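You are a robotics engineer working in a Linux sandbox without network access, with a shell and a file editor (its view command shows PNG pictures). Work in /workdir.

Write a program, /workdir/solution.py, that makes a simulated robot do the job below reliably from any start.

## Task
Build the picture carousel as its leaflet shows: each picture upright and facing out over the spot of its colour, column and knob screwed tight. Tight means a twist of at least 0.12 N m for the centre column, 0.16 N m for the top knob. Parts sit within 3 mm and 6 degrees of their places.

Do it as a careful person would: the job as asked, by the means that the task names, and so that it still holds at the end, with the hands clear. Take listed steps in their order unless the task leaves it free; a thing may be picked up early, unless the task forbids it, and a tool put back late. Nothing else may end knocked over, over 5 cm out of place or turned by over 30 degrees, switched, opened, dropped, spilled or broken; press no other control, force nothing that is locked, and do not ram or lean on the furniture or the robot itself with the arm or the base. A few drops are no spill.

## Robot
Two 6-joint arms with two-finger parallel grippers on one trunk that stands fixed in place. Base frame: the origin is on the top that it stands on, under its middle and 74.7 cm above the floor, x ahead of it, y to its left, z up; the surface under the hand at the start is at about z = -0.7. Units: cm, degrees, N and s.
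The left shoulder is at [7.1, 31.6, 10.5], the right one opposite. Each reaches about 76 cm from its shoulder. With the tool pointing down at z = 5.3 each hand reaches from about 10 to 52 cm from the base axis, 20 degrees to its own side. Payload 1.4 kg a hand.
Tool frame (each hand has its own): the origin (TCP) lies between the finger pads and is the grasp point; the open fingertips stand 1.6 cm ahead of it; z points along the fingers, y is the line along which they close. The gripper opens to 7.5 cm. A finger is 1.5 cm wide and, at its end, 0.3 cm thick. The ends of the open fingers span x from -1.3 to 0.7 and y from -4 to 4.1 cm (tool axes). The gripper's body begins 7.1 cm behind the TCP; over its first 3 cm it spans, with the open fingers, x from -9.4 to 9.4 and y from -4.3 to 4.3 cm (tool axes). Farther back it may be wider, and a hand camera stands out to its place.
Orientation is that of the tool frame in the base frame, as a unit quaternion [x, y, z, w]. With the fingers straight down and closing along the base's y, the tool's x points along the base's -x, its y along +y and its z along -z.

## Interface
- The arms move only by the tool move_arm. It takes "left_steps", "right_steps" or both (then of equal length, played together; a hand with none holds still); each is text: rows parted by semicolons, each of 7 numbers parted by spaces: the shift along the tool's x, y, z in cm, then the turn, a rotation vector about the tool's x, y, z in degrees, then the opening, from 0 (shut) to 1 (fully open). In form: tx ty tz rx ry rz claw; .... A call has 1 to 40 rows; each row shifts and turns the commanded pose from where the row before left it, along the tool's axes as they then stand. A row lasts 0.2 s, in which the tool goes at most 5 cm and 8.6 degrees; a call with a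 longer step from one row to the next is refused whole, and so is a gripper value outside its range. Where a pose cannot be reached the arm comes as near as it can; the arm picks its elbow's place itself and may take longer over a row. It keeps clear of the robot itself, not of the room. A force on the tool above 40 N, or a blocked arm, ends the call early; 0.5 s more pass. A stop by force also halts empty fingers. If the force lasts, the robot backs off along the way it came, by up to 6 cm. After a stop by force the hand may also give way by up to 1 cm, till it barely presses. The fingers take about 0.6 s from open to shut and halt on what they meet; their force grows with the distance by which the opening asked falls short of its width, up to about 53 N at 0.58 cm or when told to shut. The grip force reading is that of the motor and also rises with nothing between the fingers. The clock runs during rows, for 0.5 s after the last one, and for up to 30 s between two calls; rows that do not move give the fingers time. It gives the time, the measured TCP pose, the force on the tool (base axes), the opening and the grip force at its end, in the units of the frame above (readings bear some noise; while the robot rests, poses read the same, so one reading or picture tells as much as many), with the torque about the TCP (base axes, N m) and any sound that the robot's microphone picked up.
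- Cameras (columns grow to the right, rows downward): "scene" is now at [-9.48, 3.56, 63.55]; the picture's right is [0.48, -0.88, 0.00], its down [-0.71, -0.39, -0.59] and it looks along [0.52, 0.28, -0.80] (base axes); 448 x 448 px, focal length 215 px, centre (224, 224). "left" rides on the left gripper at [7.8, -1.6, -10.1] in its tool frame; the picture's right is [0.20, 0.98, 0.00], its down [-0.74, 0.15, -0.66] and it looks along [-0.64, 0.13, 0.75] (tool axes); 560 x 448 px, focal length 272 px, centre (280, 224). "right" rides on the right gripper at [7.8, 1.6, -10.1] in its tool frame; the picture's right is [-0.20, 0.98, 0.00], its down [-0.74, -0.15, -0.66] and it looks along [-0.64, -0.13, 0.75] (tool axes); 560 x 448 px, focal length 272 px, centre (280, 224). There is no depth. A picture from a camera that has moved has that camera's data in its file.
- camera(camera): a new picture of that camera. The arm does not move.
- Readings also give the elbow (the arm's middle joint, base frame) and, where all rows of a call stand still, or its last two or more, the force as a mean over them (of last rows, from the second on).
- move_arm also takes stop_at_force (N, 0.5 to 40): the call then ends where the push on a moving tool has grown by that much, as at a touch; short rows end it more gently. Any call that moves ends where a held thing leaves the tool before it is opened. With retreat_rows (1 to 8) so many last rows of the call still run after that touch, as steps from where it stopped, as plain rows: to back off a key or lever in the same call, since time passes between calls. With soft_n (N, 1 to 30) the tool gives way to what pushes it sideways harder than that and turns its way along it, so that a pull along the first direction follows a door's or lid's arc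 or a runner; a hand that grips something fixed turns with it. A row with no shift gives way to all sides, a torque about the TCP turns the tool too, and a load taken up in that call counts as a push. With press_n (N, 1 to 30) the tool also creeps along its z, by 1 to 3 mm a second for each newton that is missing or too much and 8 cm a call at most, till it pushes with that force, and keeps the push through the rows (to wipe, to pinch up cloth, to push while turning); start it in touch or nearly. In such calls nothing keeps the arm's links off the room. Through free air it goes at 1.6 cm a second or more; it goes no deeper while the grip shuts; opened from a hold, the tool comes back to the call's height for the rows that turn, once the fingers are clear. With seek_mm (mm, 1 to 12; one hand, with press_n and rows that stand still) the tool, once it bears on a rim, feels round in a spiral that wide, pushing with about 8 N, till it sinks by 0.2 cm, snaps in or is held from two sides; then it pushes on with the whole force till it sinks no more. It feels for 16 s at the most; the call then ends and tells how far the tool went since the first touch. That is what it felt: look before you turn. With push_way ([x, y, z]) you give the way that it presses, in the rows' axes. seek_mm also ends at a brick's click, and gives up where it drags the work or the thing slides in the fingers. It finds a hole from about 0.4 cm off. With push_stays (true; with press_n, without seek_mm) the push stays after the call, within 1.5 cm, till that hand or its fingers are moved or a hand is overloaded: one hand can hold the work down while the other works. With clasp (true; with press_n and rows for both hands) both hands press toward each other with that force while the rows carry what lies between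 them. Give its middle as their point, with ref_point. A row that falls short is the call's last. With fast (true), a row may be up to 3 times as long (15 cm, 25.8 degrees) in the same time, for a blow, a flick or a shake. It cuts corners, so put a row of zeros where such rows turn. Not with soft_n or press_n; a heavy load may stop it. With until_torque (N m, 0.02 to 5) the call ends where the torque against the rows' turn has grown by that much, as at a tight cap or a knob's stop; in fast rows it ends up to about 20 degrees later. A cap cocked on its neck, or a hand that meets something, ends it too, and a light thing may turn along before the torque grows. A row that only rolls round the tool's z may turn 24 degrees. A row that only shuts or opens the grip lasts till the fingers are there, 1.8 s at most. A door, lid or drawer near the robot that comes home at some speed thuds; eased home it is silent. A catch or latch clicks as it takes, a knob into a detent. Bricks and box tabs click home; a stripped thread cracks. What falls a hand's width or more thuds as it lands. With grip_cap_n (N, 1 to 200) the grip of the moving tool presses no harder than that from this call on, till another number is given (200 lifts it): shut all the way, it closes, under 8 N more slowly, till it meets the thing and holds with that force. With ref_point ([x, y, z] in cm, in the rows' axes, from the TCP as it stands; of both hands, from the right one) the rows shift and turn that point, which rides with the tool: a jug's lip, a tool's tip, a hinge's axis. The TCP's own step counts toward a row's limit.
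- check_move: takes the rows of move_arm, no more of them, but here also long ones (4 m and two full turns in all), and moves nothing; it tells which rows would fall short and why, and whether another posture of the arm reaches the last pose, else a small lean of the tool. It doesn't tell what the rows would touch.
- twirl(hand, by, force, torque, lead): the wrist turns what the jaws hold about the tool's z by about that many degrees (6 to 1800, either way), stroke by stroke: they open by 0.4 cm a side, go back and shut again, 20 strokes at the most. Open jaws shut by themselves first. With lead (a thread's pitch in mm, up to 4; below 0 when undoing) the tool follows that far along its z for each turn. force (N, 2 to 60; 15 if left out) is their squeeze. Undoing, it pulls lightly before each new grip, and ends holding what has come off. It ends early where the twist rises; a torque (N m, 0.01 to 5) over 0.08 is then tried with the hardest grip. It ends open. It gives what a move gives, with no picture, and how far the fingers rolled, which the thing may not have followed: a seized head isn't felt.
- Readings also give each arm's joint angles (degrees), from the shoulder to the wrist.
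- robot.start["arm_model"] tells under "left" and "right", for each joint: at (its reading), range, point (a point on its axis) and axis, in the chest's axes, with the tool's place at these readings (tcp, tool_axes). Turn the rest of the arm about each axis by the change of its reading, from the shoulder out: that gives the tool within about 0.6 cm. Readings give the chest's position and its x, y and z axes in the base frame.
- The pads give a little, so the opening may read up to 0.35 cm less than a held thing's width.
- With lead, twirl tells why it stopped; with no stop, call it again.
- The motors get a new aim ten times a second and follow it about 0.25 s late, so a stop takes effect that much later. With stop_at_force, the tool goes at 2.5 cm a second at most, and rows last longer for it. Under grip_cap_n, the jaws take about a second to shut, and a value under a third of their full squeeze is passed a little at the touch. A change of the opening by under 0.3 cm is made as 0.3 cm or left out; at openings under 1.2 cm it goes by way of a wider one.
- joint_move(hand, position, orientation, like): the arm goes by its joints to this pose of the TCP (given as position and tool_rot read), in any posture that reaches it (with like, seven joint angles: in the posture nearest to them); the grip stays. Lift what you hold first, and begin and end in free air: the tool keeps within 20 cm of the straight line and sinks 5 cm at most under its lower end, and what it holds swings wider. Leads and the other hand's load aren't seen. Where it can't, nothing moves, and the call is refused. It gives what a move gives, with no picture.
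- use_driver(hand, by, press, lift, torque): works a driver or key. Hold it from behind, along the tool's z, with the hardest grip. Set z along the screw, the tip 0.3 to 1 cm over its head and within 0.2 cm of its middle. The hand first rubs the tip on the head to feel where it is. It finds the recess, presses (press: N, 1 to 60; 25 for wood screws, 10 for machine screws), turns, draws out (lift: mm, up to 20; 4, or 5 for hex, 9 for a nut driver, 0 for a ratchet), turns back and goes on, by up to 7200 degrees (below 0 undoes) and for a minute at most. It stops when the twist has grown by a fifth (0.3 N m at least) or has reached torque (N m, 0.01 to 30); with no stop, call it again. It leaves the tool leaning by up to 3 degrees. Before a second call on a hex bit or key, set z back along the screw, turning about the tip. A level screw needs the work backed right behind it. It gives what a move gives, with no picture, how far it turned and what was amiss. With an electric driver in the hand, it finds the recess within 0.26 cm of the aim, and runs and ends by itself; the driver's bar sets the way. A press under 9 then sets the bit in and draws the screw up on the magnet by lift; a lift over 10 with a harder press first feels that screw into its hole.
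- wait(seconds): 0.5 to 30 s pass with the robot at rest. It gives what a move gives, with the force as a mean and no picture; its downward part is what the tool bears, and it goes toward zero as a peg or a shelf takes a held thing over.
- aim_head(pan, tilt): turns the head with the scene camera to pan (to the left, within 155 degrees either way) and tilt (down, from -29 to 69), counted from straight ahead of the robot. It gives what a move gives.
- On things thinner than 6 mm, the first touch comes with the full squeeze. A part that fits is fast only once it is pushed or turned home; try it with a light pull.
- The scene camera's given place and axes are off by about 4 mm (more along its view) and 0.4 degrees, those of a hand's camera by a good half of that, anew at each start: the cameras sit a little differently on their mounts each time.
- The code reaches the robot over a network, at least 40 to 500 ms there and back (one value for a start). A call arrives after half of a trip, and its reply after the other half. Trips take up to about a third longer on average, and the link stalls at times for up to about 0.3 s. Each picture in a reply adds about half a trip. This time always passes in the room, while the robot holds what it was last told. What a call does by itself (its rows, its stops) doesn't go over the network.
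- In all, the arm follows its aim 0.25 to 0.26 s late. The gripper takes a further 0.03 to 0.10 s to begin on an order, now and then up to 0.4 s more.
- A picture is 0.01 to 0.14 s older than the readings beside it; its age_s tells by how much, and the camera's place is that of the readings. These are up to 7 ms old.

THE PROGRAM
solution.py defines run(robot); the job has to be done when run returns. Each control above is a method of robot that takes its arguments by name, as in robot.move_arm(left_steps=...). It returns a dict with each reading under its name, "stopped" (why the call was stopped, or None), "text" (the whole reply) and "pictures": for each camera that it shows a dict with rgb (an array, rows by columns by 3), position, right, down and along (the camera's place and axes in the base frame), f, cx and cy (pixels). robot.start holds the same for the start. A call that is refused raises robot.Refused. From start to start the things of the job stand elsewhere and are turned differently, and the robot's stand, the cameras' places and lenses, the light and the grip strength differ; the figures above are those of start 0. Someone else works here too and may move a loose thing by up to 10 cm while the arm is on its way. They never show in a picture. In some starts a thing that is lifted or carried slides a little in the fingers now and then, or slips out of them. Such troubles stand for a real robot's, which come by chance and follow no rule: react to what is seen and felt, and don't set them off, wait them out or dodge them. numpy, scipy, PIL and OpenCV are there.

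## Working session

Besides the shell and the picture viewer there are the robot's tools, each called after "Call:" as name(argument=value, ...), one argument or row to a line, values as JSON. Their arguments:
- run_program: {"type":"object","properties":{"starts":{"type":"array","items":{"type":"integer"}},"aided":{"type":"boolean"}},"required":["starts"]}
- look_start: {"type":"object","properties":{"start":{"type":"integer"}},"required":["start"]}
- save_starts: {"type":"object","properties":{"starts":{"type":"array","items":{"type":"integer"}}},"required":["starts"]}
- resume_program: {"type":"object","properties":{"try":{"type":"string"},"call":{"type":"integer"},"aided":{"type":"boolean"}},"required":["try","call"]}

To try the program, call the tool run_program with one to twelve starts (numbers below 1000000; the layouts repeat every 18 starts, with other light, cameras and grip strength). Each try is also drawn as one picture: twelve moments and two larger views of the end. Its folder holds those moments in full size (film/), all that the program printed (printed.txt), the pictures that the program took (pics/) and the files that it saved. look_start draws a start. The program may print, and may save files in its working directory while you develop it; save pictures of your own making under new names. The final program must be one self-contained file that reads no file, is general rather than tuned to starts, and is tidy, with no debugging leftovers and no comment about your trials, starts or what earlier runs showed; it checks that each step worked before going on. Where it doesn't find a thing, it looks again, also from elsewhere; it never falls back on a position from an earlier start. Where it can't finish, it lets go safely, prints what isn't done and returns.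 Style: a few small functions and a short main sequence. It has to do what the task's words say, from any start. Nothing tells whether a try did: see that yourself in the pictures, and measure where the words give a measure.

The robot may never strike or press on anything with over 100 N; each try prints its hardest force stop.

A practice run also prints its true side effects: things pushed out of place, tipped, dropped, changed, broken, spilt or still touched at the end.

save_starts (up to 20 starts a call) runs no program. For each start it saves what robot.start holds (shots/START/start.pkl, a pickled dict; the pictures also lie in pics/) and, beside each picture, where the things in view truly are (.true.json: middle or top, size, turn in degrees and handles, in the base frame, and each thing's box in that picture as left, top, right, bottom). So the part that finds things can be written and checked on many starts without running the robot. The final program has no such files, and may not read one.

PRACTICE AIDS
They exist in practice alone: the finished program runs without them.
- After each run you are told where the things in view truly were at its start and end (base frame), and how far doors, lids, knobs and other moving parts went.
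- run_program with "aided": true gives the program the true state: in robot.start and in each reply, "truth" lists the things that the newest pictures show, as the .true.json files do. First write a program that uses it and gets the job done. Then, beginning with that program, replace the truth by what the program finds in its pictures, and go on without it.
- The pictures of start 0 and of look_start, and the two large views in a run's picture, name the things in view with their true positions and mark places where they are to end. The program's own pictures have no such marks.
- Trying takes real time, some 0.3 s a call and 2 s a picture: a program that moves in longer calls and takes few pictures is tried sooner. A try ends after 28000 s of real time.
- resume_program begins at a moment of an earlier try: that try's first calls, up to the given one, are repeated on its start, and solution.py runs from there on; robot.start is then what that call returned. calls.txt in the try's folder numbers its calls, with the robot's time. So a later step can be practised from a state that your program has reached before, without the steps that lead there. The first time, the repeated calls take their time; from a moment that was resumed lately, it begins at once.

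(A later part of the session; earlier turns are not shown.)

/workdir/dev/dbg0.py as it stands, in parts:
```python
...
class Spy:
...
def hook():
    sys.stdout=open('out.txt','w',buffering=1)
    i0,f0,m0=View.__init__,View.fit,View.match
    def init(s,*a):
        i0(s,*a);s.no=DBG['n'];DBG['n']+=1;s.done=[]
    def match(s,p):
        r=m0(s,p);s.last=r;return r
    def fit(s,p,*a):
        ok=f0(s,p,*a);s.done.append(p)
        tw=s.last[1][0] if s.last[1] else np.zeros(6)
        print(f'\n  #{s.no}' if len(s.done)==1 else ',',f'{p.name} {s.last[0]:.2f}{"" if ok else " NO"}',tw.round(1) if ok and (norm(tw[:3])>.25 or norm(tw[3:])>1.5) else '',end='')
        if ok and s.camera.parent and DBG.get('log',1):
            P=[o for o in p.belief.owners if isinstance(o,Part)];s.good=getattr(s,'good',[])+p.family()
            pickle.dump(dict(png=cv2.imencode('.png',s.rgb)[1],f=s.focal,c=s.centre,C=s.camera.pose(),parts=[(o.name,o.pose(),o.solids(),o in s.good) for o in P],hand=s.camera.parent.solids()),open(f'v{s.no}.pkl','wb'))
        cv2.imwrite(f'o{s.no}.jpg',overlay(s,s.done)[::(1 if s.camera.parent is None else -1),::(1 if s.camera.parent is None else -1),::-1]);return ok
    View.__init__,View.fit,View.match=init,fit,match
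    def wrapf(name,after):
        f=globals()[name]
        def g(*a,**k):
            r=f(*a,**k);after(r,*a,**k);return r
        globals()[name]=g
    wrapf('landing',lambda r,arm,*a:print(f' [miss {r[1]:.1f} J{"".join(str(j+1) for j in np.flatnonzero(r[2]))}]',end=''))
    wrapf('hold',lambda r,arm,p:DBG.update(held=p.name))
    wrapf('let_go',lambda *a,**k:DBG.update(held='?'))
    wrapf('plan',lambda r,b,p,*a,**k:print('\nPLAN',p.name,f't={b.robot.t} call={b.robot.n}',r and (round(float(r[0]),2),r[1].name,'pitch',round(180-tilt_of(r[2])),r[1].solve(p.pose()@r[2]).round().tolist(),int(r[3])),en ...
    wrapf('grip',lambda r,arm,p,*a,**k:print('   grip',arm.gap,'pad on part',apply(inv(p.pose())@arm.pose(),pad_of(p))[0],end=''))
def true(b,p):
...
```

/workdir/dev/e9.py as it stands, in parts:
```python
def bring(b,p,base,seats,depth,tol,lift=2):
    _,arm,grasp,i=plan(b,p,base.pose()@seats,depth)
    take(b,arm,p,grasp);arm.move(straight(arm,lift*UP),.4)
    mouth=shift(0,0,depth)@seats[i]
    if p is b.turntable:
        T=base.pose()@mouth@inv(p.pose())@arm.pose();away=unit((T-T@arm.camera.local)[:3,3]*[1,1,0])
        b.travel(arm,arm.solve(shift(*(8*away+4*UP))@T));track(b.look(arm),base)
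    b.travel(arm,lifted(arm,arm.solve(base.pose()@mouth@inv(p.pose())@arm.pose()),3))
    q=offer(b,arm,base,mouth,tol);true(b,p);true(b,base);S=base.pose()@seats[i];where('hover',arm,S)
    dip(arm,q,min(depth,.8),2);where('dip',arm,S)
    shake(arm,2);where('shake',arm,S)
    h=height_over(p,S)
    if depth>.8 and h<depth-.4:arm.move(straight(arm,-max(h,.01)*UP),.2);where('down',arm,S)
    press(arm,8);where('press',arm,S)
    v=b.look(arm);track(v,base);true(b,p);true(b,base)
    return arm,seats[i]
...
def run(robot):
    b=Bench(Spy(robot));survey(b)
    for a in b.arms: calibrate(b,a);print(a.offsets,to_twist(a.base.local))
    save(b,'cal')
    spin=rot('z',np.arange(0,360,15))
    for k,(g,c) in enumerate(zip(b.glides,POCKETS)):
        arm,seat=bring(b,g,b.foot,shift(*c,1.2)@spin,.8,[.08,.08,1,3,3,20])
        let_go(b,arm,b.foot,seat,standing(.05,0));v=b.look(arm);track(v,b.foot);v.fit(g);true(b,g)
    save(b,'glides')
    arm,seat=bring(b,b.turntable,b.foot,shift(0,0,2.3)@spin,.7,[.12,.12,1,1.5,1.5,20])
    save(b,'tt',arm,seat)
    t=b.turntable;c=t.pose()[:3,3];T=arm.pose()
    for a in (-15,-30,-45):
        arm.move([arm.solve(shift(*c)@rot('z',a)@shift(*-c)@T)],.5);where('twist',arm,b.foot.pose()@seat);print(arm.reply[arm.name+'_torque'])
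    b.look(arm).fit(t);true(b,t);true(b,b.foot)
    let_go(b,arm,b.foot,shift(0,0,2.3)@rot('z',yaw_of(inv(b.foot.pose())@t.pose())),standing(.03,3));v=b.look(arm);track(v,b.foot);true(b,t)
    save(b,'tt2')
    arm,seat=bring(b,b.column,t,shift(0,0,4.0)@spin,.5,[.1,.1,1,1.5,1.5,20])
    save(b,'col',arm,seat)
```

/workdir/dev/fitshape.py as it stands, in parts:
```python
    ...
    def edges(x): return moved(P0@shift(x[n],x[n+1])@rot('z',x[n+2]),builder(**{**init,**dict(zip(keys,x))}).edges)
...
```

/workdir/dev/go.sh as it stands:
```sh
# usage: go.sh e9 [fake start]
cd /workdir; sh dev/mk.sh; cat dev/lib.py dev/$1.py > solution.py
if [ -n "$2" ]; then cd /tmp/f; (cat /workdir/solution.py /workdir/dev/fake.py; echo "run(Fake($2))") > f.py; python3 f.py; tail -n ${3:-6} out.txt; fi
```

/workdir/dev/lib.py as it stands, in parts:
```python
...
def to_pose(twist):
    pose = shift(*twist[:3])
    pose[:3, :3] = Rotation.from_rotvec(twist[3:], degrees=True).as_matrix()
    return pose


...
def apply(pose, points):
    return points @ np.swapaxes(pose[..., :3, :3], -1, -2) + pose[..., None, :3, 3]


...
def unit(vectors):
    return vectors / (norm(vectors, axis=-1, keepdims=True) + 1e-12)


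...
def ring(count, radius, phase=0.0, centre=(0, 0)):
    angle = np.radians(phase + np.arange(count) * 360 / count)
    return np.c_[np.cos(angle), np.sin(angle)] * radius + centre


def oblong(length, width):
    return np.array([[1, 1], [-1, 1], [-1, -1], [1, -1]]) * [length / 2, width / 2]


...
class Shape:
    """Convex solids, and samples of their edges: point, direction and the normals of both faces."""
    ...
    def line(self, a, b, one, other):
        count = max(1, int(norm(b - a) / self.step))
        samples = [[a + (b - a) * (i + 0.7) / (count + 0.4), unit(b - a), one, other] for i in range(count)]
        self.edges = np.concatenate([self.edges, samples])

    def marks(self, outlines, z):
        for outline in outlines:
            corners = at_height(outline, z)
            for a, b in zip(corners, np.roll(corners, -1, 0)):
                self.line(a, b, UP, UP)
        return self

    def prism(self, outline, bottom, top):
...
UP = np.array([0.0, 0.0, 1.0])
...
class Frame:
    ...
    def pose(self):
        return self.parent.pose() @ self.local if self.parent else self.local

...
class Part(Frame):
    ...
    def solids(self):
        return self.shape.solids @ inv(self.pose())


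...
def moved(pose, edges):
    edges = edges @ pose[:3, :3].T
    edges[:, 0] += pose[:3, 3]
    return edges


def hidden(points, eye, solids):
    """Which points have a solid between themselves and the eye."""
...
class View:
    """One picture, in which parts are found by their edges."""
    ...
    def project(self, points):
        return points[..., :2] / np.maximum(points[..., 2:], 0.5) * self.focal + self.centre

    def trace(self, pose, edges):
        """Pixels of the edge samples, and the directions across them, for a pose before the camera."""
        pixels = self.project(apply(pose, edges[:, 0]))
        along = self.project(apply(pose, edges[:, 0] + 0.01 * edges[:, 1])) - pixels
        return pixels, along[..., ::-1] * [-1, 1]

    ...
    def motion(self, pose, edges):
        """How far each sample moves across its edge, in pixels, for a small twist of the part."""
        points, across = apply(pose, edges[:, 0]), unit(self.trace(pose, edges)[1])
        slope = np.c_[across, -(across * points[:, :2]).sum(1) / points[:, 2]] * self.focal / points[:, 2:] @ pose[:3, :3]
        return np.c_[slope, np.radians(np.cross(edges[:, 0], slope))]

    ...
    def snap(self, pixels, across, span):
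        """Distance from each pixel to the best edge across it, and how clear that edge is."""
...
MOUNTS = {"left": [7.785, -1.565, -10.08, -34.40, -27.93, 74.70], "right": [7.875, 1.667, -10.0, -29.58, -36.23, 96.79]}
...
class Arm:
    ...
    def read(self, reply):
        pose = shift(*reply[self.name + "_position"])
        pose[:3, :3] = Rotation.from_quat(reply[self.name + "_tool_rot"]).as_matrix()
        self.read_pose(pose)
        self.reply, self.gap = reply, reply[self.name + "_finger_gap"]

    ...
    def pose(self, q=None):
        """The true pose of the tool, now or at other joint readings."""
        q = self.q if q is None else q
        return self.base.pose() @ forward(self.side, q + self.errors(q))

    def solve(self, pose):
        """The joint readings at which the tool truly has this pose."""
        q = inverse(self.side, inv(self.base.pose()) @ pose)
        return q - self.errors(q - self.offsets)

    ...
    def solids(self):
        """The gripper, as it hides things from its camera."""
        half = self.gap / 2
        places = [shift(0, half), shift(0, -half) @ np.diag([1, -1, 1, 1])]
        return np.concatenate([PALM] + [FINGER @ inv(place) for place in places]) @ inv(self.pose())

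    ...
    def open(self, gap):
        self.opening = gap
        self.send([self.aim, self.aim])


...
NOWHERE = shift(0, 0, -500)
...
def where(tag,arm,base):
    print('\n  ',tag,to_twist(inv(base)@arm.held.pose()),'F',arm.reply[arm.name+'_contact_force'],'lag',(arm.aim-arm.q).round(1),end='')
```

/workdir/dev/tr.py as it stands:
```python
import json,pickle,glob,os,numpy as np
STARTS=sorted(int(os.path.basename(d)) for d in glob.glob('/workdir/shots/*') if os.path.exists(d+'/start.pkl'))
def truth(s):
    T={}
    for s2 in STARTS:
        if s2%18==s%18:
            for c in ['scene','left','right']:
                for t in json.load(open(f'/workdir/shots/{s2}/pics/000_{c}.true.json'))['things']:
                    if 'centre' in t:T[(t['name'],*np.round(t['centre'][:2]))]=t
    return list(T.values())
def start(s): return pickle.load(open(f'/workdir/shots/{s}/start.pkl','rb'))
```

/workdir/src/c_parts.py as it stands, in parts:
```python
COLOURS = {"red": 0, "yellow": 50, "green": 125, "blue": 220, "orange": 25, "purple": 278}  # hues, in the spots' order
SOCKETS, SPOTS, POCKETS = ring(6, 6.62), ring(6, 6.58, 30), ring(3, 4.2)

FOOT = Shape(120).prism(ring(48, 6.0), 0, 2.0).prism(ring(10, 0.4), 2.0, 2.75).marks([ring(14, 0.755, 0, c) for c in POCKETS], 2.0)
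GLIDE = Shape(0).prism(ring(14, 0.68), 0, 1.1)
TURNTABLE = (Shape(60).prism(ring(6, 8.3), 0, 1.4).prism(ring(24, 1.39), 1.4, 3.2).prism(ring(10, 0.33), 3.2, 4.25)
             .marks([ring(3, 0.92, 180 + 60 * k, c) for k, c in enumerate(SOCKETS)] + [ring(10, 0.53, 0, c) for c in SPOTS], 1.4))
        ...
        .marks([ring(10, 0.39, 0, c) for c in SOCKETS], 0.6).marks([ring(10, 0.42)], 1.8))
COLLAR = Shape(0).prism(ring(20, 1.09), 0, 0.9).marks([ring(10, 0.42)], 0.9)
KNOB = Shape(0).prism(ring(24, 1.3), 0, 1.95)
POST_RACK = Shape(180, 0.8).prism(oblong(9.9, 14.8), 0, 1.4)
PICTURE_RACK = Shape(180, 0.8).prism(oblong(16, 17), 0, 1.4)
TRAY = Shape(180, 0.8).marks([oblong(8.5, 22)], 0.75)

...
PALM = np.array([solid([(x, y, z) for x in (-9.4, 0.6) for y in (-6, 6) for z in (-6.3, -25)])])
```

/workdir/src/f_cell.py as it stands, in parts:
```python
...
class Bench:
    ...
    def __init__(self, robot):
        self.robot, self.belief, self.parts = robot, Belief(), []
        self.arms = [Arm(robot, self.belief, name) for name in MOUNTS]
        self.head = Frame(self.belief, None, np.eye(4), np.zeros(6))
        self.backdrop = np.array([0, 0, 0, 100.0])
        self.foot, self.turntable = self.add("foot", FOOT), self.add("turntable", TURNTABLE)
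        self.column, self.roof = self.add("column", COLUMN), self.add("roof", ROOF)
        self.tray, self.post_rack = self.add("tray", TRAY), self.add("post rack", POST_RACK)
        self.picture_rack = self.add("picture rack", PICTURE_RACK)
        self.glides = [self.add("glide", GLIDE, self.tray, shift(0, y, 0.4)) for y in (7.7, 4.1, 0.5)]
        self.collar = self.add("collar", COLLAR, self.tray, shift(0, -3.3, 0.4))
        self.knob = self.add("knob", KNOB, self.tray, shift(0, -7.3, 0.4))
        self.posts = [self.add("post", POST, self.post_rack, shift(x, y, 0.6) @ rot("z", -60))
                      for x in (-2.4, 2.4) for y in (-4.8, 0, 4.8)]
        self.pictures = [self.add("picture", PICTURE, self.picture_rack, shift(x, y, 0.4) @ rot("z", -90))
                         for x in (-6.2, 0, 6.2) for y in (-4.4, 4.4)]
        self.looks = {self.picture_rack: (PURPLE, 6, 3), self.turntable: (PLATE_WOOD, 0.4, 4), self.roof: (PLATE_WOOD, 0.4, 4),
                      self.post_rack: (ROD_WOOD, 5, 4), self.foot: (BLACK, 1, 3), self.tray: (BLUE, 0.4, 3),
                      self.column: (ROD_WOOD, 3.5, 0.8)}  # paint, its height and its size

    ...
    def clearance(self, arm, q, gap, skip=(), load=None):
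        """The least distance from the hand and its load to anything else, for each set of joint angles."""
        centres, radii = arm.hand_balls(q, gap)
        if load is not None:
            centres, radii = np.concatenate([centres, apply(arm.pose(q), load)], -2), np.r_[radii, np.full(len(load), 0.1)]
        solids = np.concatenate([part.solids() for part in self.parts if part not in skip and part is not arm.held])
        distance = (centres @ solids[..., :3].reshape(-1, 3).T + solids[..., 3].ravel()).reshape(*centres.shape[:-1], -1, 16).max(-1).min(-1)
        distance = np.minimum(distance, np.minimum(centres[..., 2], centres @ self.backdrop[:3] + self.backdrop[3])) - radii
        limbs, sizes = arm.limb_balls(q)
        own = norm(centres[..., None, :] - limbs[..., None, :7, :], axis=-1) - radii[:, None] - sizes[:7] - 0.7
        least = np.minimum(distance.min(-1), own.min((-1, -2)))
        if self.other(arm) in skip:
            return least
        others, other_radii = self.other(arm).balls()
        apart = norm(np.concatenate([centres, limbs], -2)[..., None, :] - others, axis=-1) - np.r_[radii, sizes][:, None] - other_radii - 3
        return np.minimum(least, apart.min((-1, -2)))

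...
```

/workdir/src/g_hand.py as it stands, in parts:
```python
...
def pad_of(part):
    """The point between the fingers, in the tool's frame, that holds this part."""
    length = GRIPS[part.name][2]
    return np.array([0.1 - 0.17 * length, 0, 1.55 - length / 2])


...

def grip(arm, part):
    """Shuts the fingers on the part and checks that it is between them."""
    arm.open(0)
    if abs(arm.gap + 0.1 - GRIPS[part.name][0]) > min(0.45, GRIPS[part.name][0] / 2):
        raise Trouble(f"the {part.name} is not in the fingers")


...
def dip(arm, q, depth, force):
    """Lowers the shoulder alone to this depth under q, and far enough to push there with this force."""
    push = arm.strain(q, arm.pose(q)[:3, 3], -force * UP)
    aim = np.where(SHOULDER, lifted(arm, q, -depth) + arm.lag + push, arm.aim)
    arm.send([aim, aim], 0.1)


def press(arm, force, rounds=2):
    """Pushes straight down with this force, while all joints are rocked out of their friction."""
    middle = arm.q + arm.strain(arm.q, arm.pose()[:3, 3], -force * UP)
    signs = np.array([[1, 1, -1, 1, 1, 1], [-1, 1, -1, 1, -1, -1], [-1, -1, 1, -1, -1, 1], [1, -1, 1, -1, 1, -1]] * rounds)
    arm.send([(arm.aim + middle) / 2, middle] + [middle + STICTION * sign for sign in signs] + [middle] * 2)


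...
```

View /workdir/v/m.png

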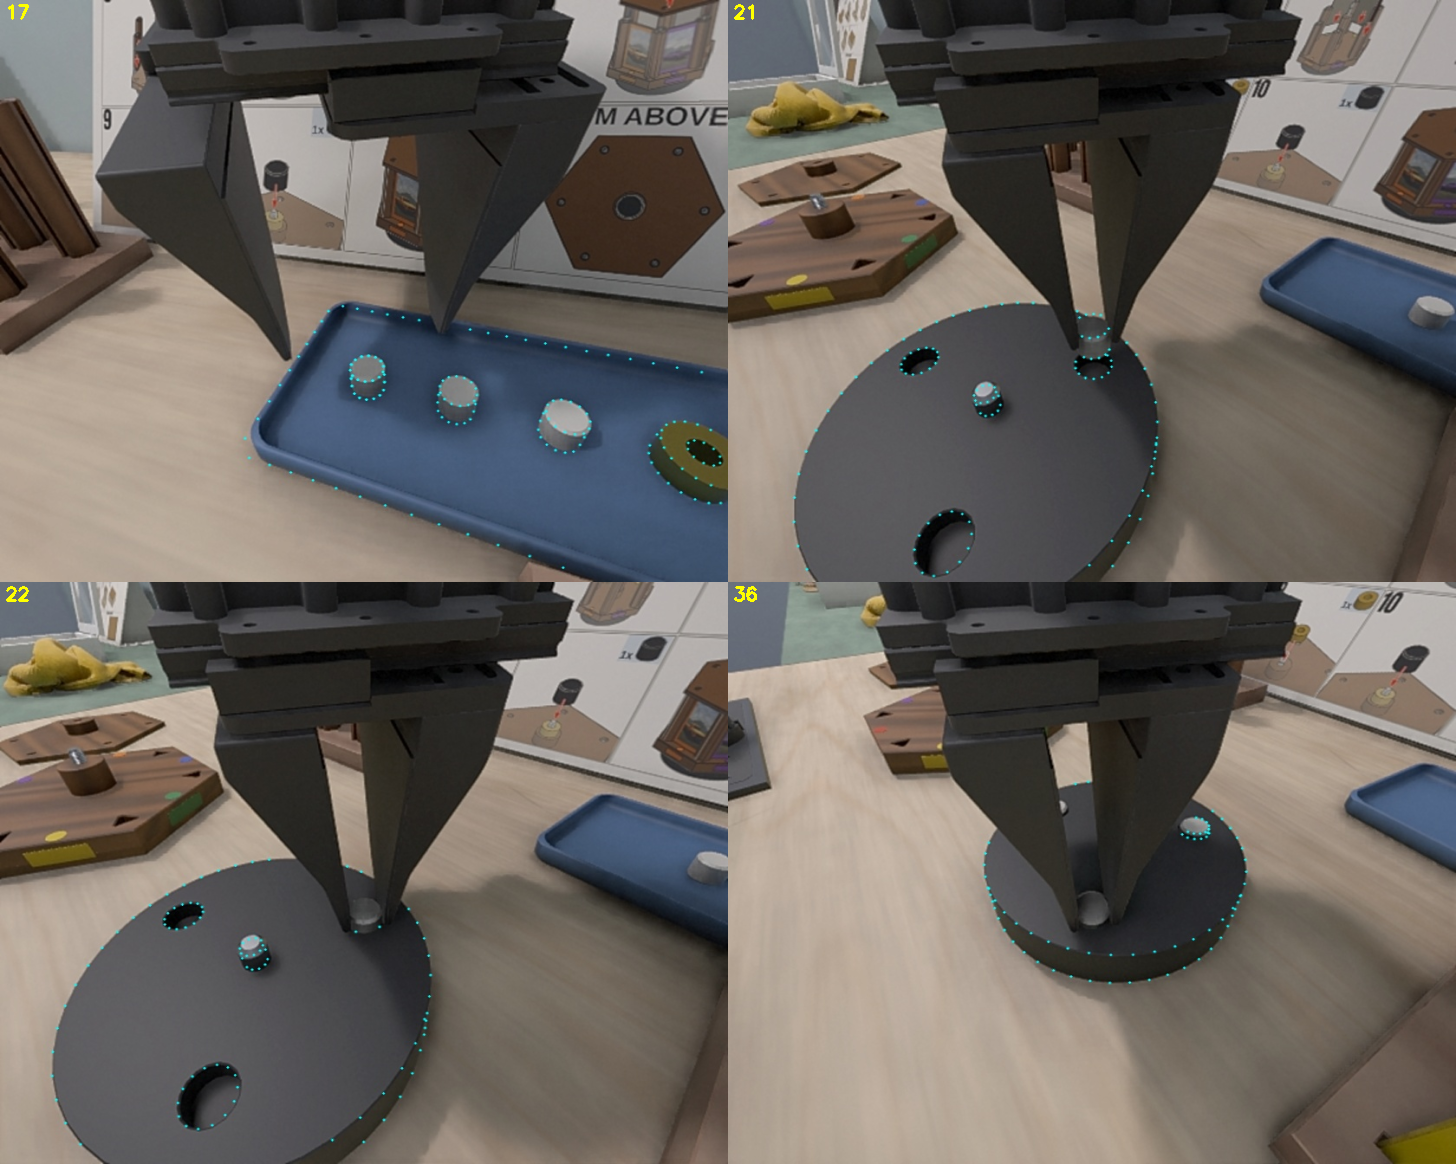

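```bash
cd /workdir; grep -B3 "SAVE glides" runs/017_start7/out.txt; cat > dev/fs2.py <<'E'
from lib import *
import glob,inspect
def load(pattern):
    V=[]
    for f in glob.glob(f'/workdir/runs/{pattern}/v*.pkl'):
        d=pickle.load(open(f,'rb'));d['file']=f;V.append(d)
    return V
def mkview(d):
    if 'v' not in d:
        e=View.edges_across;View.edges_across=lambda s,a:0
        d['v']=View(dict(rgb=cv2.imdecode(d['png'],1),f=d['f'],cx=d['c'][0]+.5,cy=d['c'][1]+.5),None,None);View.edges_across=e
        d['v'].dx=d['v'].dx;d['v'].rgb=None
    return d['v']
def fitshape(V,name,builder,keys=None,far=34,nuis=(.05,.05,.04,.1,.1,.3),sel=lambda P:True):
    init={k:v.default for k,v in inspect.signature(builder).parameters.items()}
    keys=keys or list(init);x=np.array([init[k] for k in keys],float);n=len(keys)
    mk=lambda x:builder(**{**init,**dict(zip(keys,x))})
    for span in (5,3,2,2):
        S=mk(x);E0=S.edges;dE=[];cnt=0;sh=[]
        for e in np.eye(n):
            E1=mk(x+e*1e-6).edges;s=1e-6
            if E1.shape!=E0.shape:E1=mk(x-e*1e-6).edges;s=-1e-6
            dE.append((E1[:,0]-E0[:,0])/s if E1.shape==E0.shape else 0*E0[:,0])
        A=np.eye(n)*.5;b=np.zeros(n)
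        for d in V:
          for i,(nm,P,_,good) in enumerate(d['parts']):
            C=d['C']
            if nm!=name or not good or norm(C[:3,3]-P[:3,3])>far or not sel(P):continue
            v=mkview(d);E=moved(P,E0);T=inv(C)@P
            sight=unit(C[:3,3]-E[:,0]);f=(E[:,2:]*sight[:,None]).sum(2)>0;bend=(E[:,2]*E[:,3]).sum(1)
            u,ac=v.trace(T,E0);so=np.concatenate([d['hand'],S.solids@inv(P)]+[p[2] for j,p in enumerate(d['parts']) if j!=i])
            ok=np.where((bend>.8)&(bend<.9999),f[:,0]!=f[:,1],f.any(1))&(u>5).all(1)&(u<[554,442]).all(1)&~hidden(E[:,0],C[:3,3],so)
            if ok.sum()<10:continue
            ac=unit(ac[ok]);g,w=v.snap(u[ok],ac,span);sh.append((w*np.exp(-g**2/1.5)).mean());w=w/(1+(g*3/span)**2);cnt+=1
            J=np.array([((v.project(apply(T,E0[ok,0]+q[ok]*1e-3))-u[ok])*ac).sum(1)/1e-3 for q in dE]).T
            K=v.motion(T,E0[ok])*nuis;W=np.diag(w/.25);W=W-W@K@inv(np.eye(6)+K.T@W@K)@K.T@W
            A+=J.T@W@J;b+=J.T@W@g
        x+=np.linalg.solve(A,b)
    print(name,cnt,f'share {np.mean(sh):.2f}',' '.join(f'{k}={v:.3f}~{s:.2f}' for k,v,s in zip(keys,x,np.sqrt(np.diag(inv(A))))))
def rounded(a,b,r):
    return np.concatenate([ring(12,r,90*k,c)[:4] for k,c in enumerate(oblong(a-2*r,b-2*r))])
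if __name__=='__main__':
    V=load(sys.argv[1])
    fitshape(V,'foot',lambda R=6.,top=2.,rs=4.2,hole=.755,piv=.4,ph=2.9,bot=0.:Shape(120).prism(ring(48,R),bot,top).prism(ring(10,piv),top,ph).marks([ring(14,hole,0,c) for c in ring(3,rs)],top))
    fitshape(V,'tray',lambda a=8.3,b=21.8,h=.75,x=0.,y=0.,r=.8:Shape(180,.8).marks([rounded(a,b,r)+[x,y]],h))
    fitshape(V,'post rack',lambda a=9.9,b=14.8,h=1.4,x=0.,y=0.,bot=0.:Shape(180,.8).prism(oblong(a,b)+[x,y],bot,h),far=45)
    fitshape(V,'picture rack',lambda a=16.,b=17.,h=1.4,x=0.,y=0.,bot=0.:Shape(180,.8).prism(oblong(a,b)+[x,y],bot,h))
    fitshape(V,'picture',lambda a=5.6,b=.3,h=8.6,x=0.,y=0.:Shape(180,.8).prism(oblong(a,b)+[x,y],0,h))
    fitshape(V,'glide',lambda r=.68,h=1.1,bot=0.:Shape(0).prism(ring(14,r),bot,h),far=20)
    fitshape(V,'collar',lambda r=1.09,h=.9,bot=0.,hole=.42:Shape(0).prism(ring(20,r),bot,h).marks([ring(10,hole)],h),far=25)
    fitshape(V,'knob',lambda r=1.3,h=1.95,bot=0.,y=0.:Shape(0).prism(ring(24,r,0,(0,y)),bot,h),far=30)
    fitshape(V,'roof',lambda R=8.3,h=.6,hub=1.48,top=1.8,hole=.39,rs=6.62,bot=0.:Shape(60).prism(ring(6,R),bot,h).prism(ring(24,hub),h,top).marks([ring(10,hole,0,c) for c in ring(6,rs)],h))
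    fitshape(V,'turntable',lambda R=8.3,h=1.4,hub=1.39,top=3.2,stud=4.25,tri=.92,rs=6.62,sp=.53,rp=6.58,bot=0.:Shape(60).prism(ring(6,R),bot,h).prism(ring(24,hub),h,top).prism(ring(10,.33),top,stud).marks([ring(3,tri,180+60*k,c) for k,c in enumerate(ring(6,rs))]+[ring(10,sp,0,c) for c in ring(6,rp,30)],h))
E
cd dev; OMP_NUM_THREADS=1 python3 fs2.py '017*'
```

```text
   TRUE foot [23.2, -2.4, 1.0] 8.0 0 [-0.5, 2.4] est [22.32 -2.46  1.43] -22.2 0.1
  #37 foot 0.71 , glide 0.88 
   TRUE glide [19.9, -5.0, 1.2] 119.0 0 [0.7, 1.8] est [19.03 -5.05  1.69] 37.8 0.1
SAVE glides call 133 t 260.7
foot 24 share 0.72 R=5.983~0.00 top=2.010~0.01 rs=4.188~0.00 hole=0.773~0.00 piv=0.413~0.00 ph=2.891~0.02 bot=0.052~0.02
tray 8 share 0.48 a=8.588~0.06 b=21.802~0.15 h=0.937~0.09 x=-0.065~0.06 y=-0.001~0.02 r=1.140~0.03
post rack 8 share 0.77 a=10.092~0.04 b=14.984~0.03 h=1.317~0.03 x=0.108~0.05 y=-0.005~0.02 bot=-0.182~0.03
picture rack 8 share 0.75 a=16.023~0.04 b=17.002~0.04 h=1.709~0.05 x=0.015~0.03 y=0.002~0.02 bot=0.001~0.07
picture 52 share 0.76 a=5.555~0.01 b=0.294~0.00 h=8.564~0.01 x=-0.006~0.01 y=0.017~0.01
glide 38 share 0.68 r=0.709~0.00 h=1.042~0.01 bot=0.120~0.01
collar 5 share 0.90 r=1.103~0.00 h=0.905~0.03 bot=0.022~0.04 hole=0.454~0.00
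knob 3 share 0.36 r=1.273~0.01 h=1.825~0.05 bot=-0.053~0.05 y=-0.195~0.04
roof 5 share 0.81 R=8.274~0.01 h=0.570~0.03 hub=1.492~0.00 top=1.792~0.03 hole=0.394~0.00 rs=6.575~0.01 bot=0.061~0.03
turntable 11 share 0.78 R=8.313~0.01 h=1.455~0.02 hub=1.383~0.00 top=3.226~0.02 stud=4.191~0.02 tri=0.919~0.00 rs=6.631~0.01 sp=0.527~0.00 rp=6.582~0.01 bot=-0.241~0.02
```

```bash
cd /workdir; python3 - <<'E'
def sub(f,*pairs):
    s=open(f).read()
    for a,b in zip(pairs[::2],pairs[1::2]):
        assert a in s,a
        s=s.replace(a,b)
    open(f,'w').write(s)
open('dev/sub.py','w').write('''def sub(f,*pairs):
    f='/workdir/'+f;s=open(f).read()
    for a,b in zip(pairs[::2],pairs[1::2]):
        assert a in s,a
        s=s.replace(a,b)
    open(f,'w').write(s)
''')
sub('src/c_parts.py',"2.0, 2.75)","2.0, 2.9)","ring(14, 0.755","ring(14, 0.77","ring(48, 6.0)","ring(48, 5.99)","ring(6, 6.62), ring(6, 6.58, 30)","ring(6, 6.6), ring(6, 6.57, 30)",
"ring(14, 0.68), 0, 1.1","ring(14, 0.7), 0.05, 1.06","oblong(9.9, 14.8)","oblong(10, 15)","oblong(16, 17), 0, 1.4","oblong(16, 17), 0, 1.6",
".marks([oblong(8.5, 22)], 0.75)",".marks([np.concatenate([ring(12, 1.1, 90 * k, c)[:4] for k, c in enumerate(oblong(6.4, 19.7))])], 0.85)",
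"ring(24, 1.3), 0, 1.95","ring(24, 1.28), 0, 1.85","ring(20, 1.09), 0, 0.9).marks([ring(10, 0.42)]","ring(20, 1.1), 0, 0.9).marks([ring(10, 0.45)]","3.2, 4.25","3.2, 4.2")
sub('src/f_cell.py',"-7.3, 0.4","-7.5, 0.4","least = np.minimum(distance.min(-1), own.min((-1, -2)))","least = np.where(own.min((-1, -2)) > 0, distance.min(-1), -1)")
sub('src/g_hand.py',"""            break
    grip(arm, part)""","""            break
    sight()
    grip(arm, part)""")
sub('dev/dbg0.py',"""    wrapf('grip',lambda r,arm,p,*a,**k:print('   grip',arm.gap,'pad on part',apply(inv(p.pose())@arm.pose(),pad_of(p))[0],end=''))""",
"""    g0=grip
    def grip2(arm,p,*a,**k):
        T=inv(arm.pose())@p.pose();h=apply(inv(T),pad_of(p))[0,2];print('  pad h',h.round(2),'part at',(apply(T,h*UP)[0]-pad_of(p))[:2],end='')
        try:return g0(arm,p,*a,**k)
        finally:print(' gap',arm.gap,end='')
    globals()['grip']=grip2""")
sub('dev/e9.py',"    press(arm,8);where('press',arm,S)","    if p.name!='glide':press(arm,6);where('press',arm,S)","dip(arm,q,min(depth,.8),2)","dip(arm,q,.4 if p.name=='glide' else min(depth,.8),1.5)","[.08,.08,1,3,3,20]","[.12,.12,1,3,3,20]","[.12,.12,1,1.5,1.5,20]","[.15,.15,1,2,2,20]","[.1,.1,1,1.5,1.5,20]","[.12,.12,1,2,2,20]")
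E
sh dev/go.sh e9 7 2
```

```text
  #51 turntable 0.90 
SAVE col call 144 t 200.59999999999772
```

Call:
run_program(
  starts=[10,7],
  aided=true,
)

```text
start 10: the program ran to its end; ended at 242 s after 132 calls; force stops 0; side effects: pc table is still touched; picture: runs/018_start10/film.png
truly, at the start (base frame, cm): carousel foot middle [19.8, -3.1, 0.8], turned -66.0 degrees; nylon glide middle [45.4, -14.7, 0.3], turned 86.0 degrees; nylon glide middle [45.1, -18.3, 0.3], turned 86.0 degrees; nylon glide middle [44.9, -21.9, 0.3], turned 86.0 degrees; turntable middle [29.0, 19.2, 1.6], turned 13.0 degrees; grooved post middle [44.7, 22.1, 5.1], turned -60.0 degrees; grooved post middle [44.6, 17.3, 5.1], turned -60.0 degrees; grooved post middle [44.6, 12.5, 5.1], turned -60.0 degrees; grooved post middle [49.5, 22.0, 5.1], turned -60.0 degrees; grooved post middle [49.4, 17.2, 5.1], turned -60.0 degrees; grooved post middle [49.4, 12.4, 5.1], turned -60.0 degrees; small red picture middle [31.2, -27.0, 4.0], turned -90.0 degrees; small yellow picture middle [25.1, -18.2, 4.0], turned -90.0 degrees; small green picture middle [37.5, -18.3, 4.0], turned -90.0 degrees; small blue picture middle [25.0, -27.0, 4.0], turned -90.0 degrees; small orange picture middle [37.4, -27.1, 4.0], turned -90.0 degrees
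truly, at the end (base frame, cm): carousel foot middle [19.8, -3.1, 0.8], turned -66.0 degrees; turntable middle [19.7, -2.9, 6.7], turned -18.0 degrees; small red picture middle [31.2, -27.0, 4.0], turned -90.0 degrees; small yellow picture middle [25.0, -18.3, 4.0], turned -90.0 degrees; small green picture middle [37.5, -18.3, 4.0], turned -90.0 degrees; small blue picture middle [25.0, -27.0, 4.0], turned -90.0 degrees; small orange picture middle [37.4, -27.1, 4.0], turned -90.0 degrees; small purple picture middle [31.3, -18.2, 4.0], turned -90.0 degrees; carousel roof middle [31.8, 40.7, 0.2], turned 107.0 degrees; brass collar middle [44.6, -25.7, 0.2], turned 86.0 degrees; centre column middle [53.6, 27.1, 4.5], turned -109.0 degrees; top knob middle [44.3, -30.0, 0.7], turned -94.0 degrees; fittings tray middle [44.8, -22.5, -0.1], turned -94.0 degrees; red wedge middle [29.6, -39.1, 0.8], turned 0.0 degrees; red wedge middle [40.6, -39.2, 0.8], turned 0.0 degrees; carousel leaflet middle [63.8, -2.9, 12.6], turned -90.0 degrees

start 7: the program ran to its end; ended at 104 s after 48 calls; force stops 0; side effects: pc glide is still touched; picture: runs/018_start7/film.png
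truly, at the start (base frame, cm): carousel foot middle [23.2, -2.4, 1.0], turned 8.0 degrees; nylon glide middle [41.3, -10.5, 0.4], turned 81.0 degrees; nylon glide middle [40.7, -14.0, 0.4], turned 81.0 degrees; nylon glide middle [40.1, -17.6, 0.4], turned 81.0 degrees; turntable middle [24.8, 19.0, 1.7], turned 146.0 degrees; grooved post middle [44.7, 20.0, 5.3], turned -67.0 degrees; grooved post middle [44.2, 15.2, 5.3], turned -67.0 degrees; grooved post middle [43.6, 10.4, 5.3], turned -67.0 degrees; grooved post middle [49.5, 19.4, 5.3], turned -67.0 degrees; grooved post middle [49.0, 14.6, 5.3], turned -67.0 degrees; grooved post middle [48.4, 9.9, 5.3], turned -67.0 degrees; small red picture middle [26.1, -27.4, 4.2], turned -97.0 degrees; small yellow picture middle [20.9, -17.9, 4.2], turned -97.0 degrees; small green picture middle [33.2, -19.4, 4.2], turned -97.0 degrees; small blue picture middle [19.9, -26.7, 4.2], turned -97.0 degrees; small orange picture middle [32.2, -28.1, 4.2], turned -97.0 degrees
truly, at the end (base frame, cm): carousel foot middle [23.2, -2.4, 1.0], turned 8.0 degrees; nylon glide middle [41.2, -10.2, 0.4], turned 80.0 degrees; nylon glide middle [40.7, -14.0, 0.4], turned 81.0 degrees; nylon glide middle [40.1, -17.6, 0.4], turned 81.0 degrees; turntable middle [24.8, 19.0, 1.7], turned 146.0 degrees; grooved post middle [44.7, 20.0, 5.3], turned -67.0 degrees; grooved post middle [44.2, 15.2, 5.3], turned -67.0 degrees; grooved post middle [43.6, 10.4, 5.3], turned -67.0 degrees; grooved post middle [49.5, 19.4, 5.3], turned -67.0 degrees; grooved post middle [49.0, 14.6, 5.3], turned -67.0 degrees; grooved post middle [48.4, 9.9, 5.3], turned -67.0 degrees; small red picture middle [26.1, -27.4, 4.2], turned -97.0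 degrees; small yellow picture middle [20.9, -17.9, 4.2], turned -97.0 degrees; small green picture middle [33.2, -19.4, 4.2], turned -97.0 degrees; small blue picture middle [19.9, -26.7, 4.2], turned -97.0 degrees; small orange picture middle [32.2, -28.1, 4.2], turned -97.0 degrees
```

```bash
cd /workdir; for d in $(ls runs | tail -2); do echo; echo == $d; sed  '/SAVE glides/,$d' runs/$d/out.txt | grep -oE "pad h.*|dip.*|Trouble.*|MOVED.*"; sed -n '/SAVE glides/,$p' runs/$d/out.txt; done
```

```text
== 018_start10
pad h 0.95 part at [-0.03 -0.05] gap 1.24
dip [-0.05 -0.04  0.33 -1.12  1.29 -0.34] F [-1.3, -0.8, 7.5] lag [0.3 1.4 0.6 0.9 0.4 0.5]
pad h 0.87 part at [ 0.03 -0.15] gap 1.24
dip [-0.13 -0.1   0.43 -1.41  0.57 -1.17] F [-1.0, -0.9, 5.3] lag [0.2 1.4 0.5 0.8 0.2 0.5]
pad h 0.96 part at [0.08 0.07] gap 1.24
dip [-0.14 -0.18  0.34 -1.16  0.23  0.87] F [-0.3, -0.4, 3.3] lag [0.1 1.2 0.6 0.8 0.4 0.7]
SAVE glides call 116 t 211.0

PLAN turntable t=211.0 call=116 (0.01, 'left', 'pitch', 10, [24.0, 2.0, 124.0, 47.0, 88.0, -6.0], 21)
  #40 turntable 0.83  [miss 2.6 J456] [miss 2.3 J14] [miss 1.3 J456] [miss 0.7 J45]
  #41 turntable 0.80  [miss 0.3 J6]
  #42 turntable 0.69   pad h 2.55 part at [-0.41  0.02] gap 2.7
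  #43 foot 0.76 
  #44 turntable 0.21 NO     arm,seat=bring(b,b.turntable,b.foot,shift(0,0,2.3)@spin,.7,[.15,.15,1,2,2,20])
             ~~~~~^^^^^^^^^^^^^^^^^^^^^^^^^^^^^^^^^^^^^^^^^^^^^^^^^^^^^^^^^^^^^^^^
  File "solution.py", line 1098, in bring
    q=offer(b,arm,base,mouth,tol);true(b,p);true(b,base);S=base.pose()@seats[i];where('hover',arm,S)
  File "solution.py", line 965, in offer
    return line_up(arm, sight, 1.0, tolerance)
  File "solution.py", line 887, in line_up
    target, point = sight()
                    ~~~~~^^
  File "solution.py", line 959, in sight
    raise Trouble(f"the {part.name} is not in the hand")
<run_path>.Trouble: the turntable is not in the hand


== 018_start7
pad h 0.91 part at [-0.18 -0.03] gap 0.0  File "solution.py", line 1092, in bring
Trouble(f"the {part.name} is not in the fingers")
Trouble: the glide is not in the fingers
```

```bash
cd /workdir; tail -5 runs/018_start7/calls.txt; python3 - <<'E'
import cv2,numpy as np,glob
a=cv2.imread('runs/018_start7/film.png')[600:,640:]
b=[cv2.resize(cv2.imread(f),(640,512)) for f in('runs/018_start7/o18.jpg','runs/018_start10/o42.jpg','runs/018_start10/o44.jpg')]
a=cv2.resize(a[:,70:570],(640,512))
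cv2.imwrite('v/m.png',np.vstack([np.hstack([b[0],a]),np.hstack(b[1:])]))
E
```

```text
44 97.3 s move_arm
45 99.6 s move_arm
46 101.9 s move_arm
47 102.2 s camera
48 104.0 s move_arm
```

View /workdir/v/m.png

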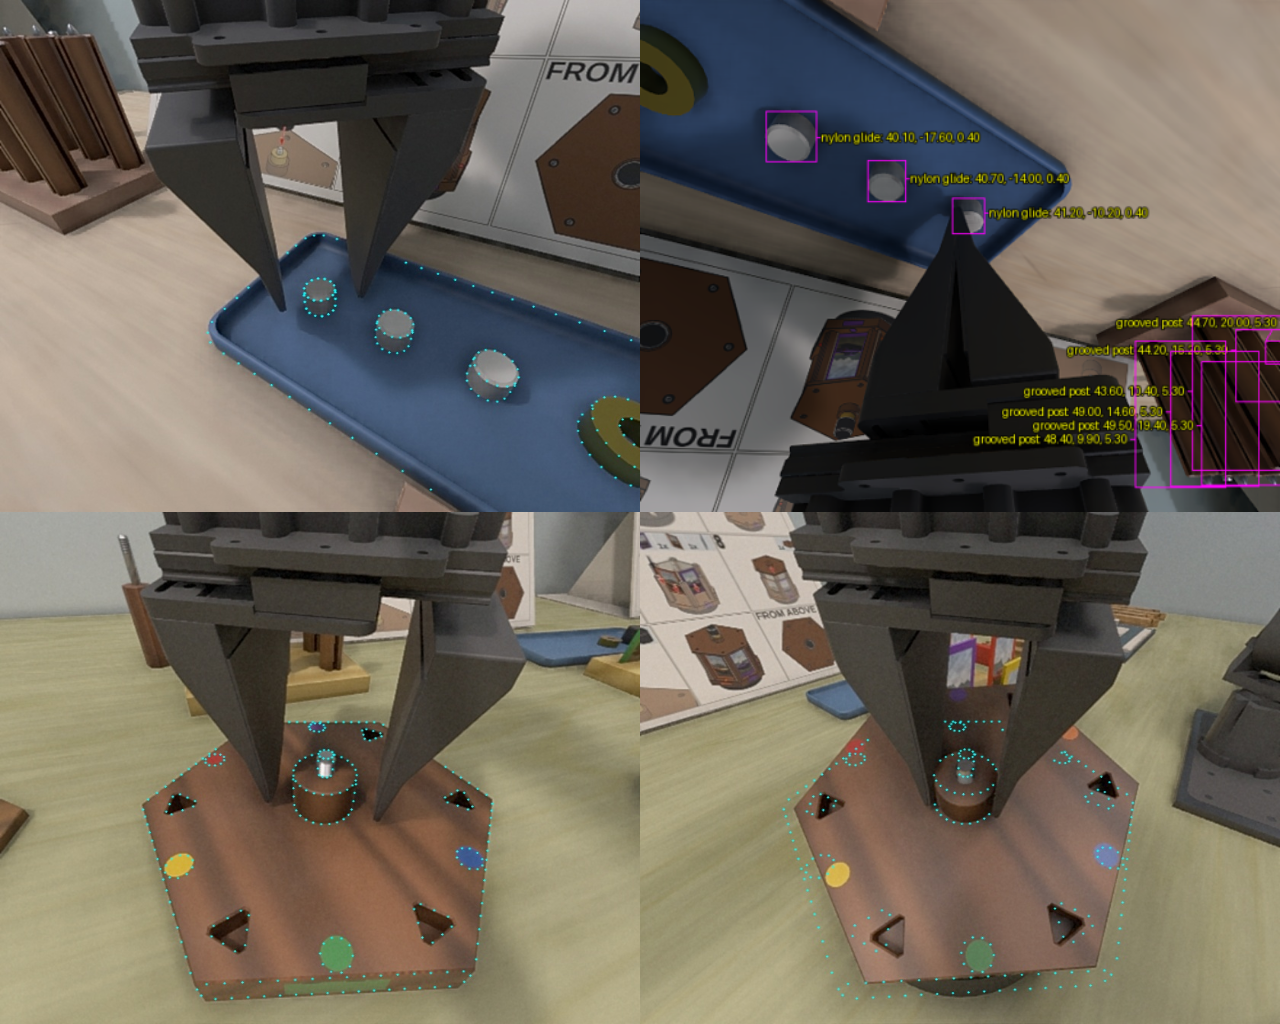

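```bash
cd /workdir/dev; cat > ff.py <<'E'
from fs2 import *
from tr import *
def fingers(x0=.65,z0=1.55,t0=.18,zk=-.8,tk=.65,tf=2.2,s=.03,xb=-.5,xb2=-2.6,xb3=-5.,y0=0.):
    S=Shape(0,.3);X=lambda z:x0+s*(z0-z);F=np.array([1.,0,0])
    pts=np.array([(X(-4),tf,-4),(X(zk),tk,zk),(x0,t0,z0),(x0,y0,z0),(xb,y0,z0),(xb2,y0,-1.3),(xb3,y0,-3.3)])
    for sg in(1,-1):
        P=(pts+[0,3.75,0])*[1,sg,1]
        for a,b in zip(P,P[1:]):S.line(a,b,F,F)
        S.line(P[3],np.array([X(-4),sg*(3.75+y0),-4]),F,F)
    return S
V=[]
for s in STARTS:
    st=start(s)
    for h in MOUNTS:
        p=st['pictures'][h]
        V.append(dict(png=cv2.imencode('.png',p['rgb'])[1],f=p['f'],c=np.array([p['cx'],p['cy']])-.5,C=to_pose(MOUNTS[h]),parts=[('f',np.eye(4),PALM@inv(NOWHERE),True)],hand=PALM@inv(NOWHERE)))
if __name__=='__main__':
    ims=[]
    for k in (0,1):
        m=np.median([cv2.warpAffine(cv2.imdecode(d['png'],1),np.c_[np.eye(2)*3*272/d['f'],[840,672]-d['c']*3*272/d['f']],(1680,1344))[500:1100,350:1350] for d in V[k::2]],0)
        m=(255*(m/255)**.55).astype(np.uint8)
        P=apply(inv(V[k]['C']),fingers(**eval(f'dict({sys.argv[1]})')).edges[:,0]);U=P[:,:2]/P[:,2:]*816+[840-350,672-500]
        for u in U:cv2.circle(m,tuple(u.round().astype(int).tolist()),1,(0,255,255),-1)
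        ims.append(m)
    cv2.imwrite('/workdir/v/m.png',np.vstack(ims)[...,::-1])
E
python3 ff.py ""
```

```text
(no output)
```

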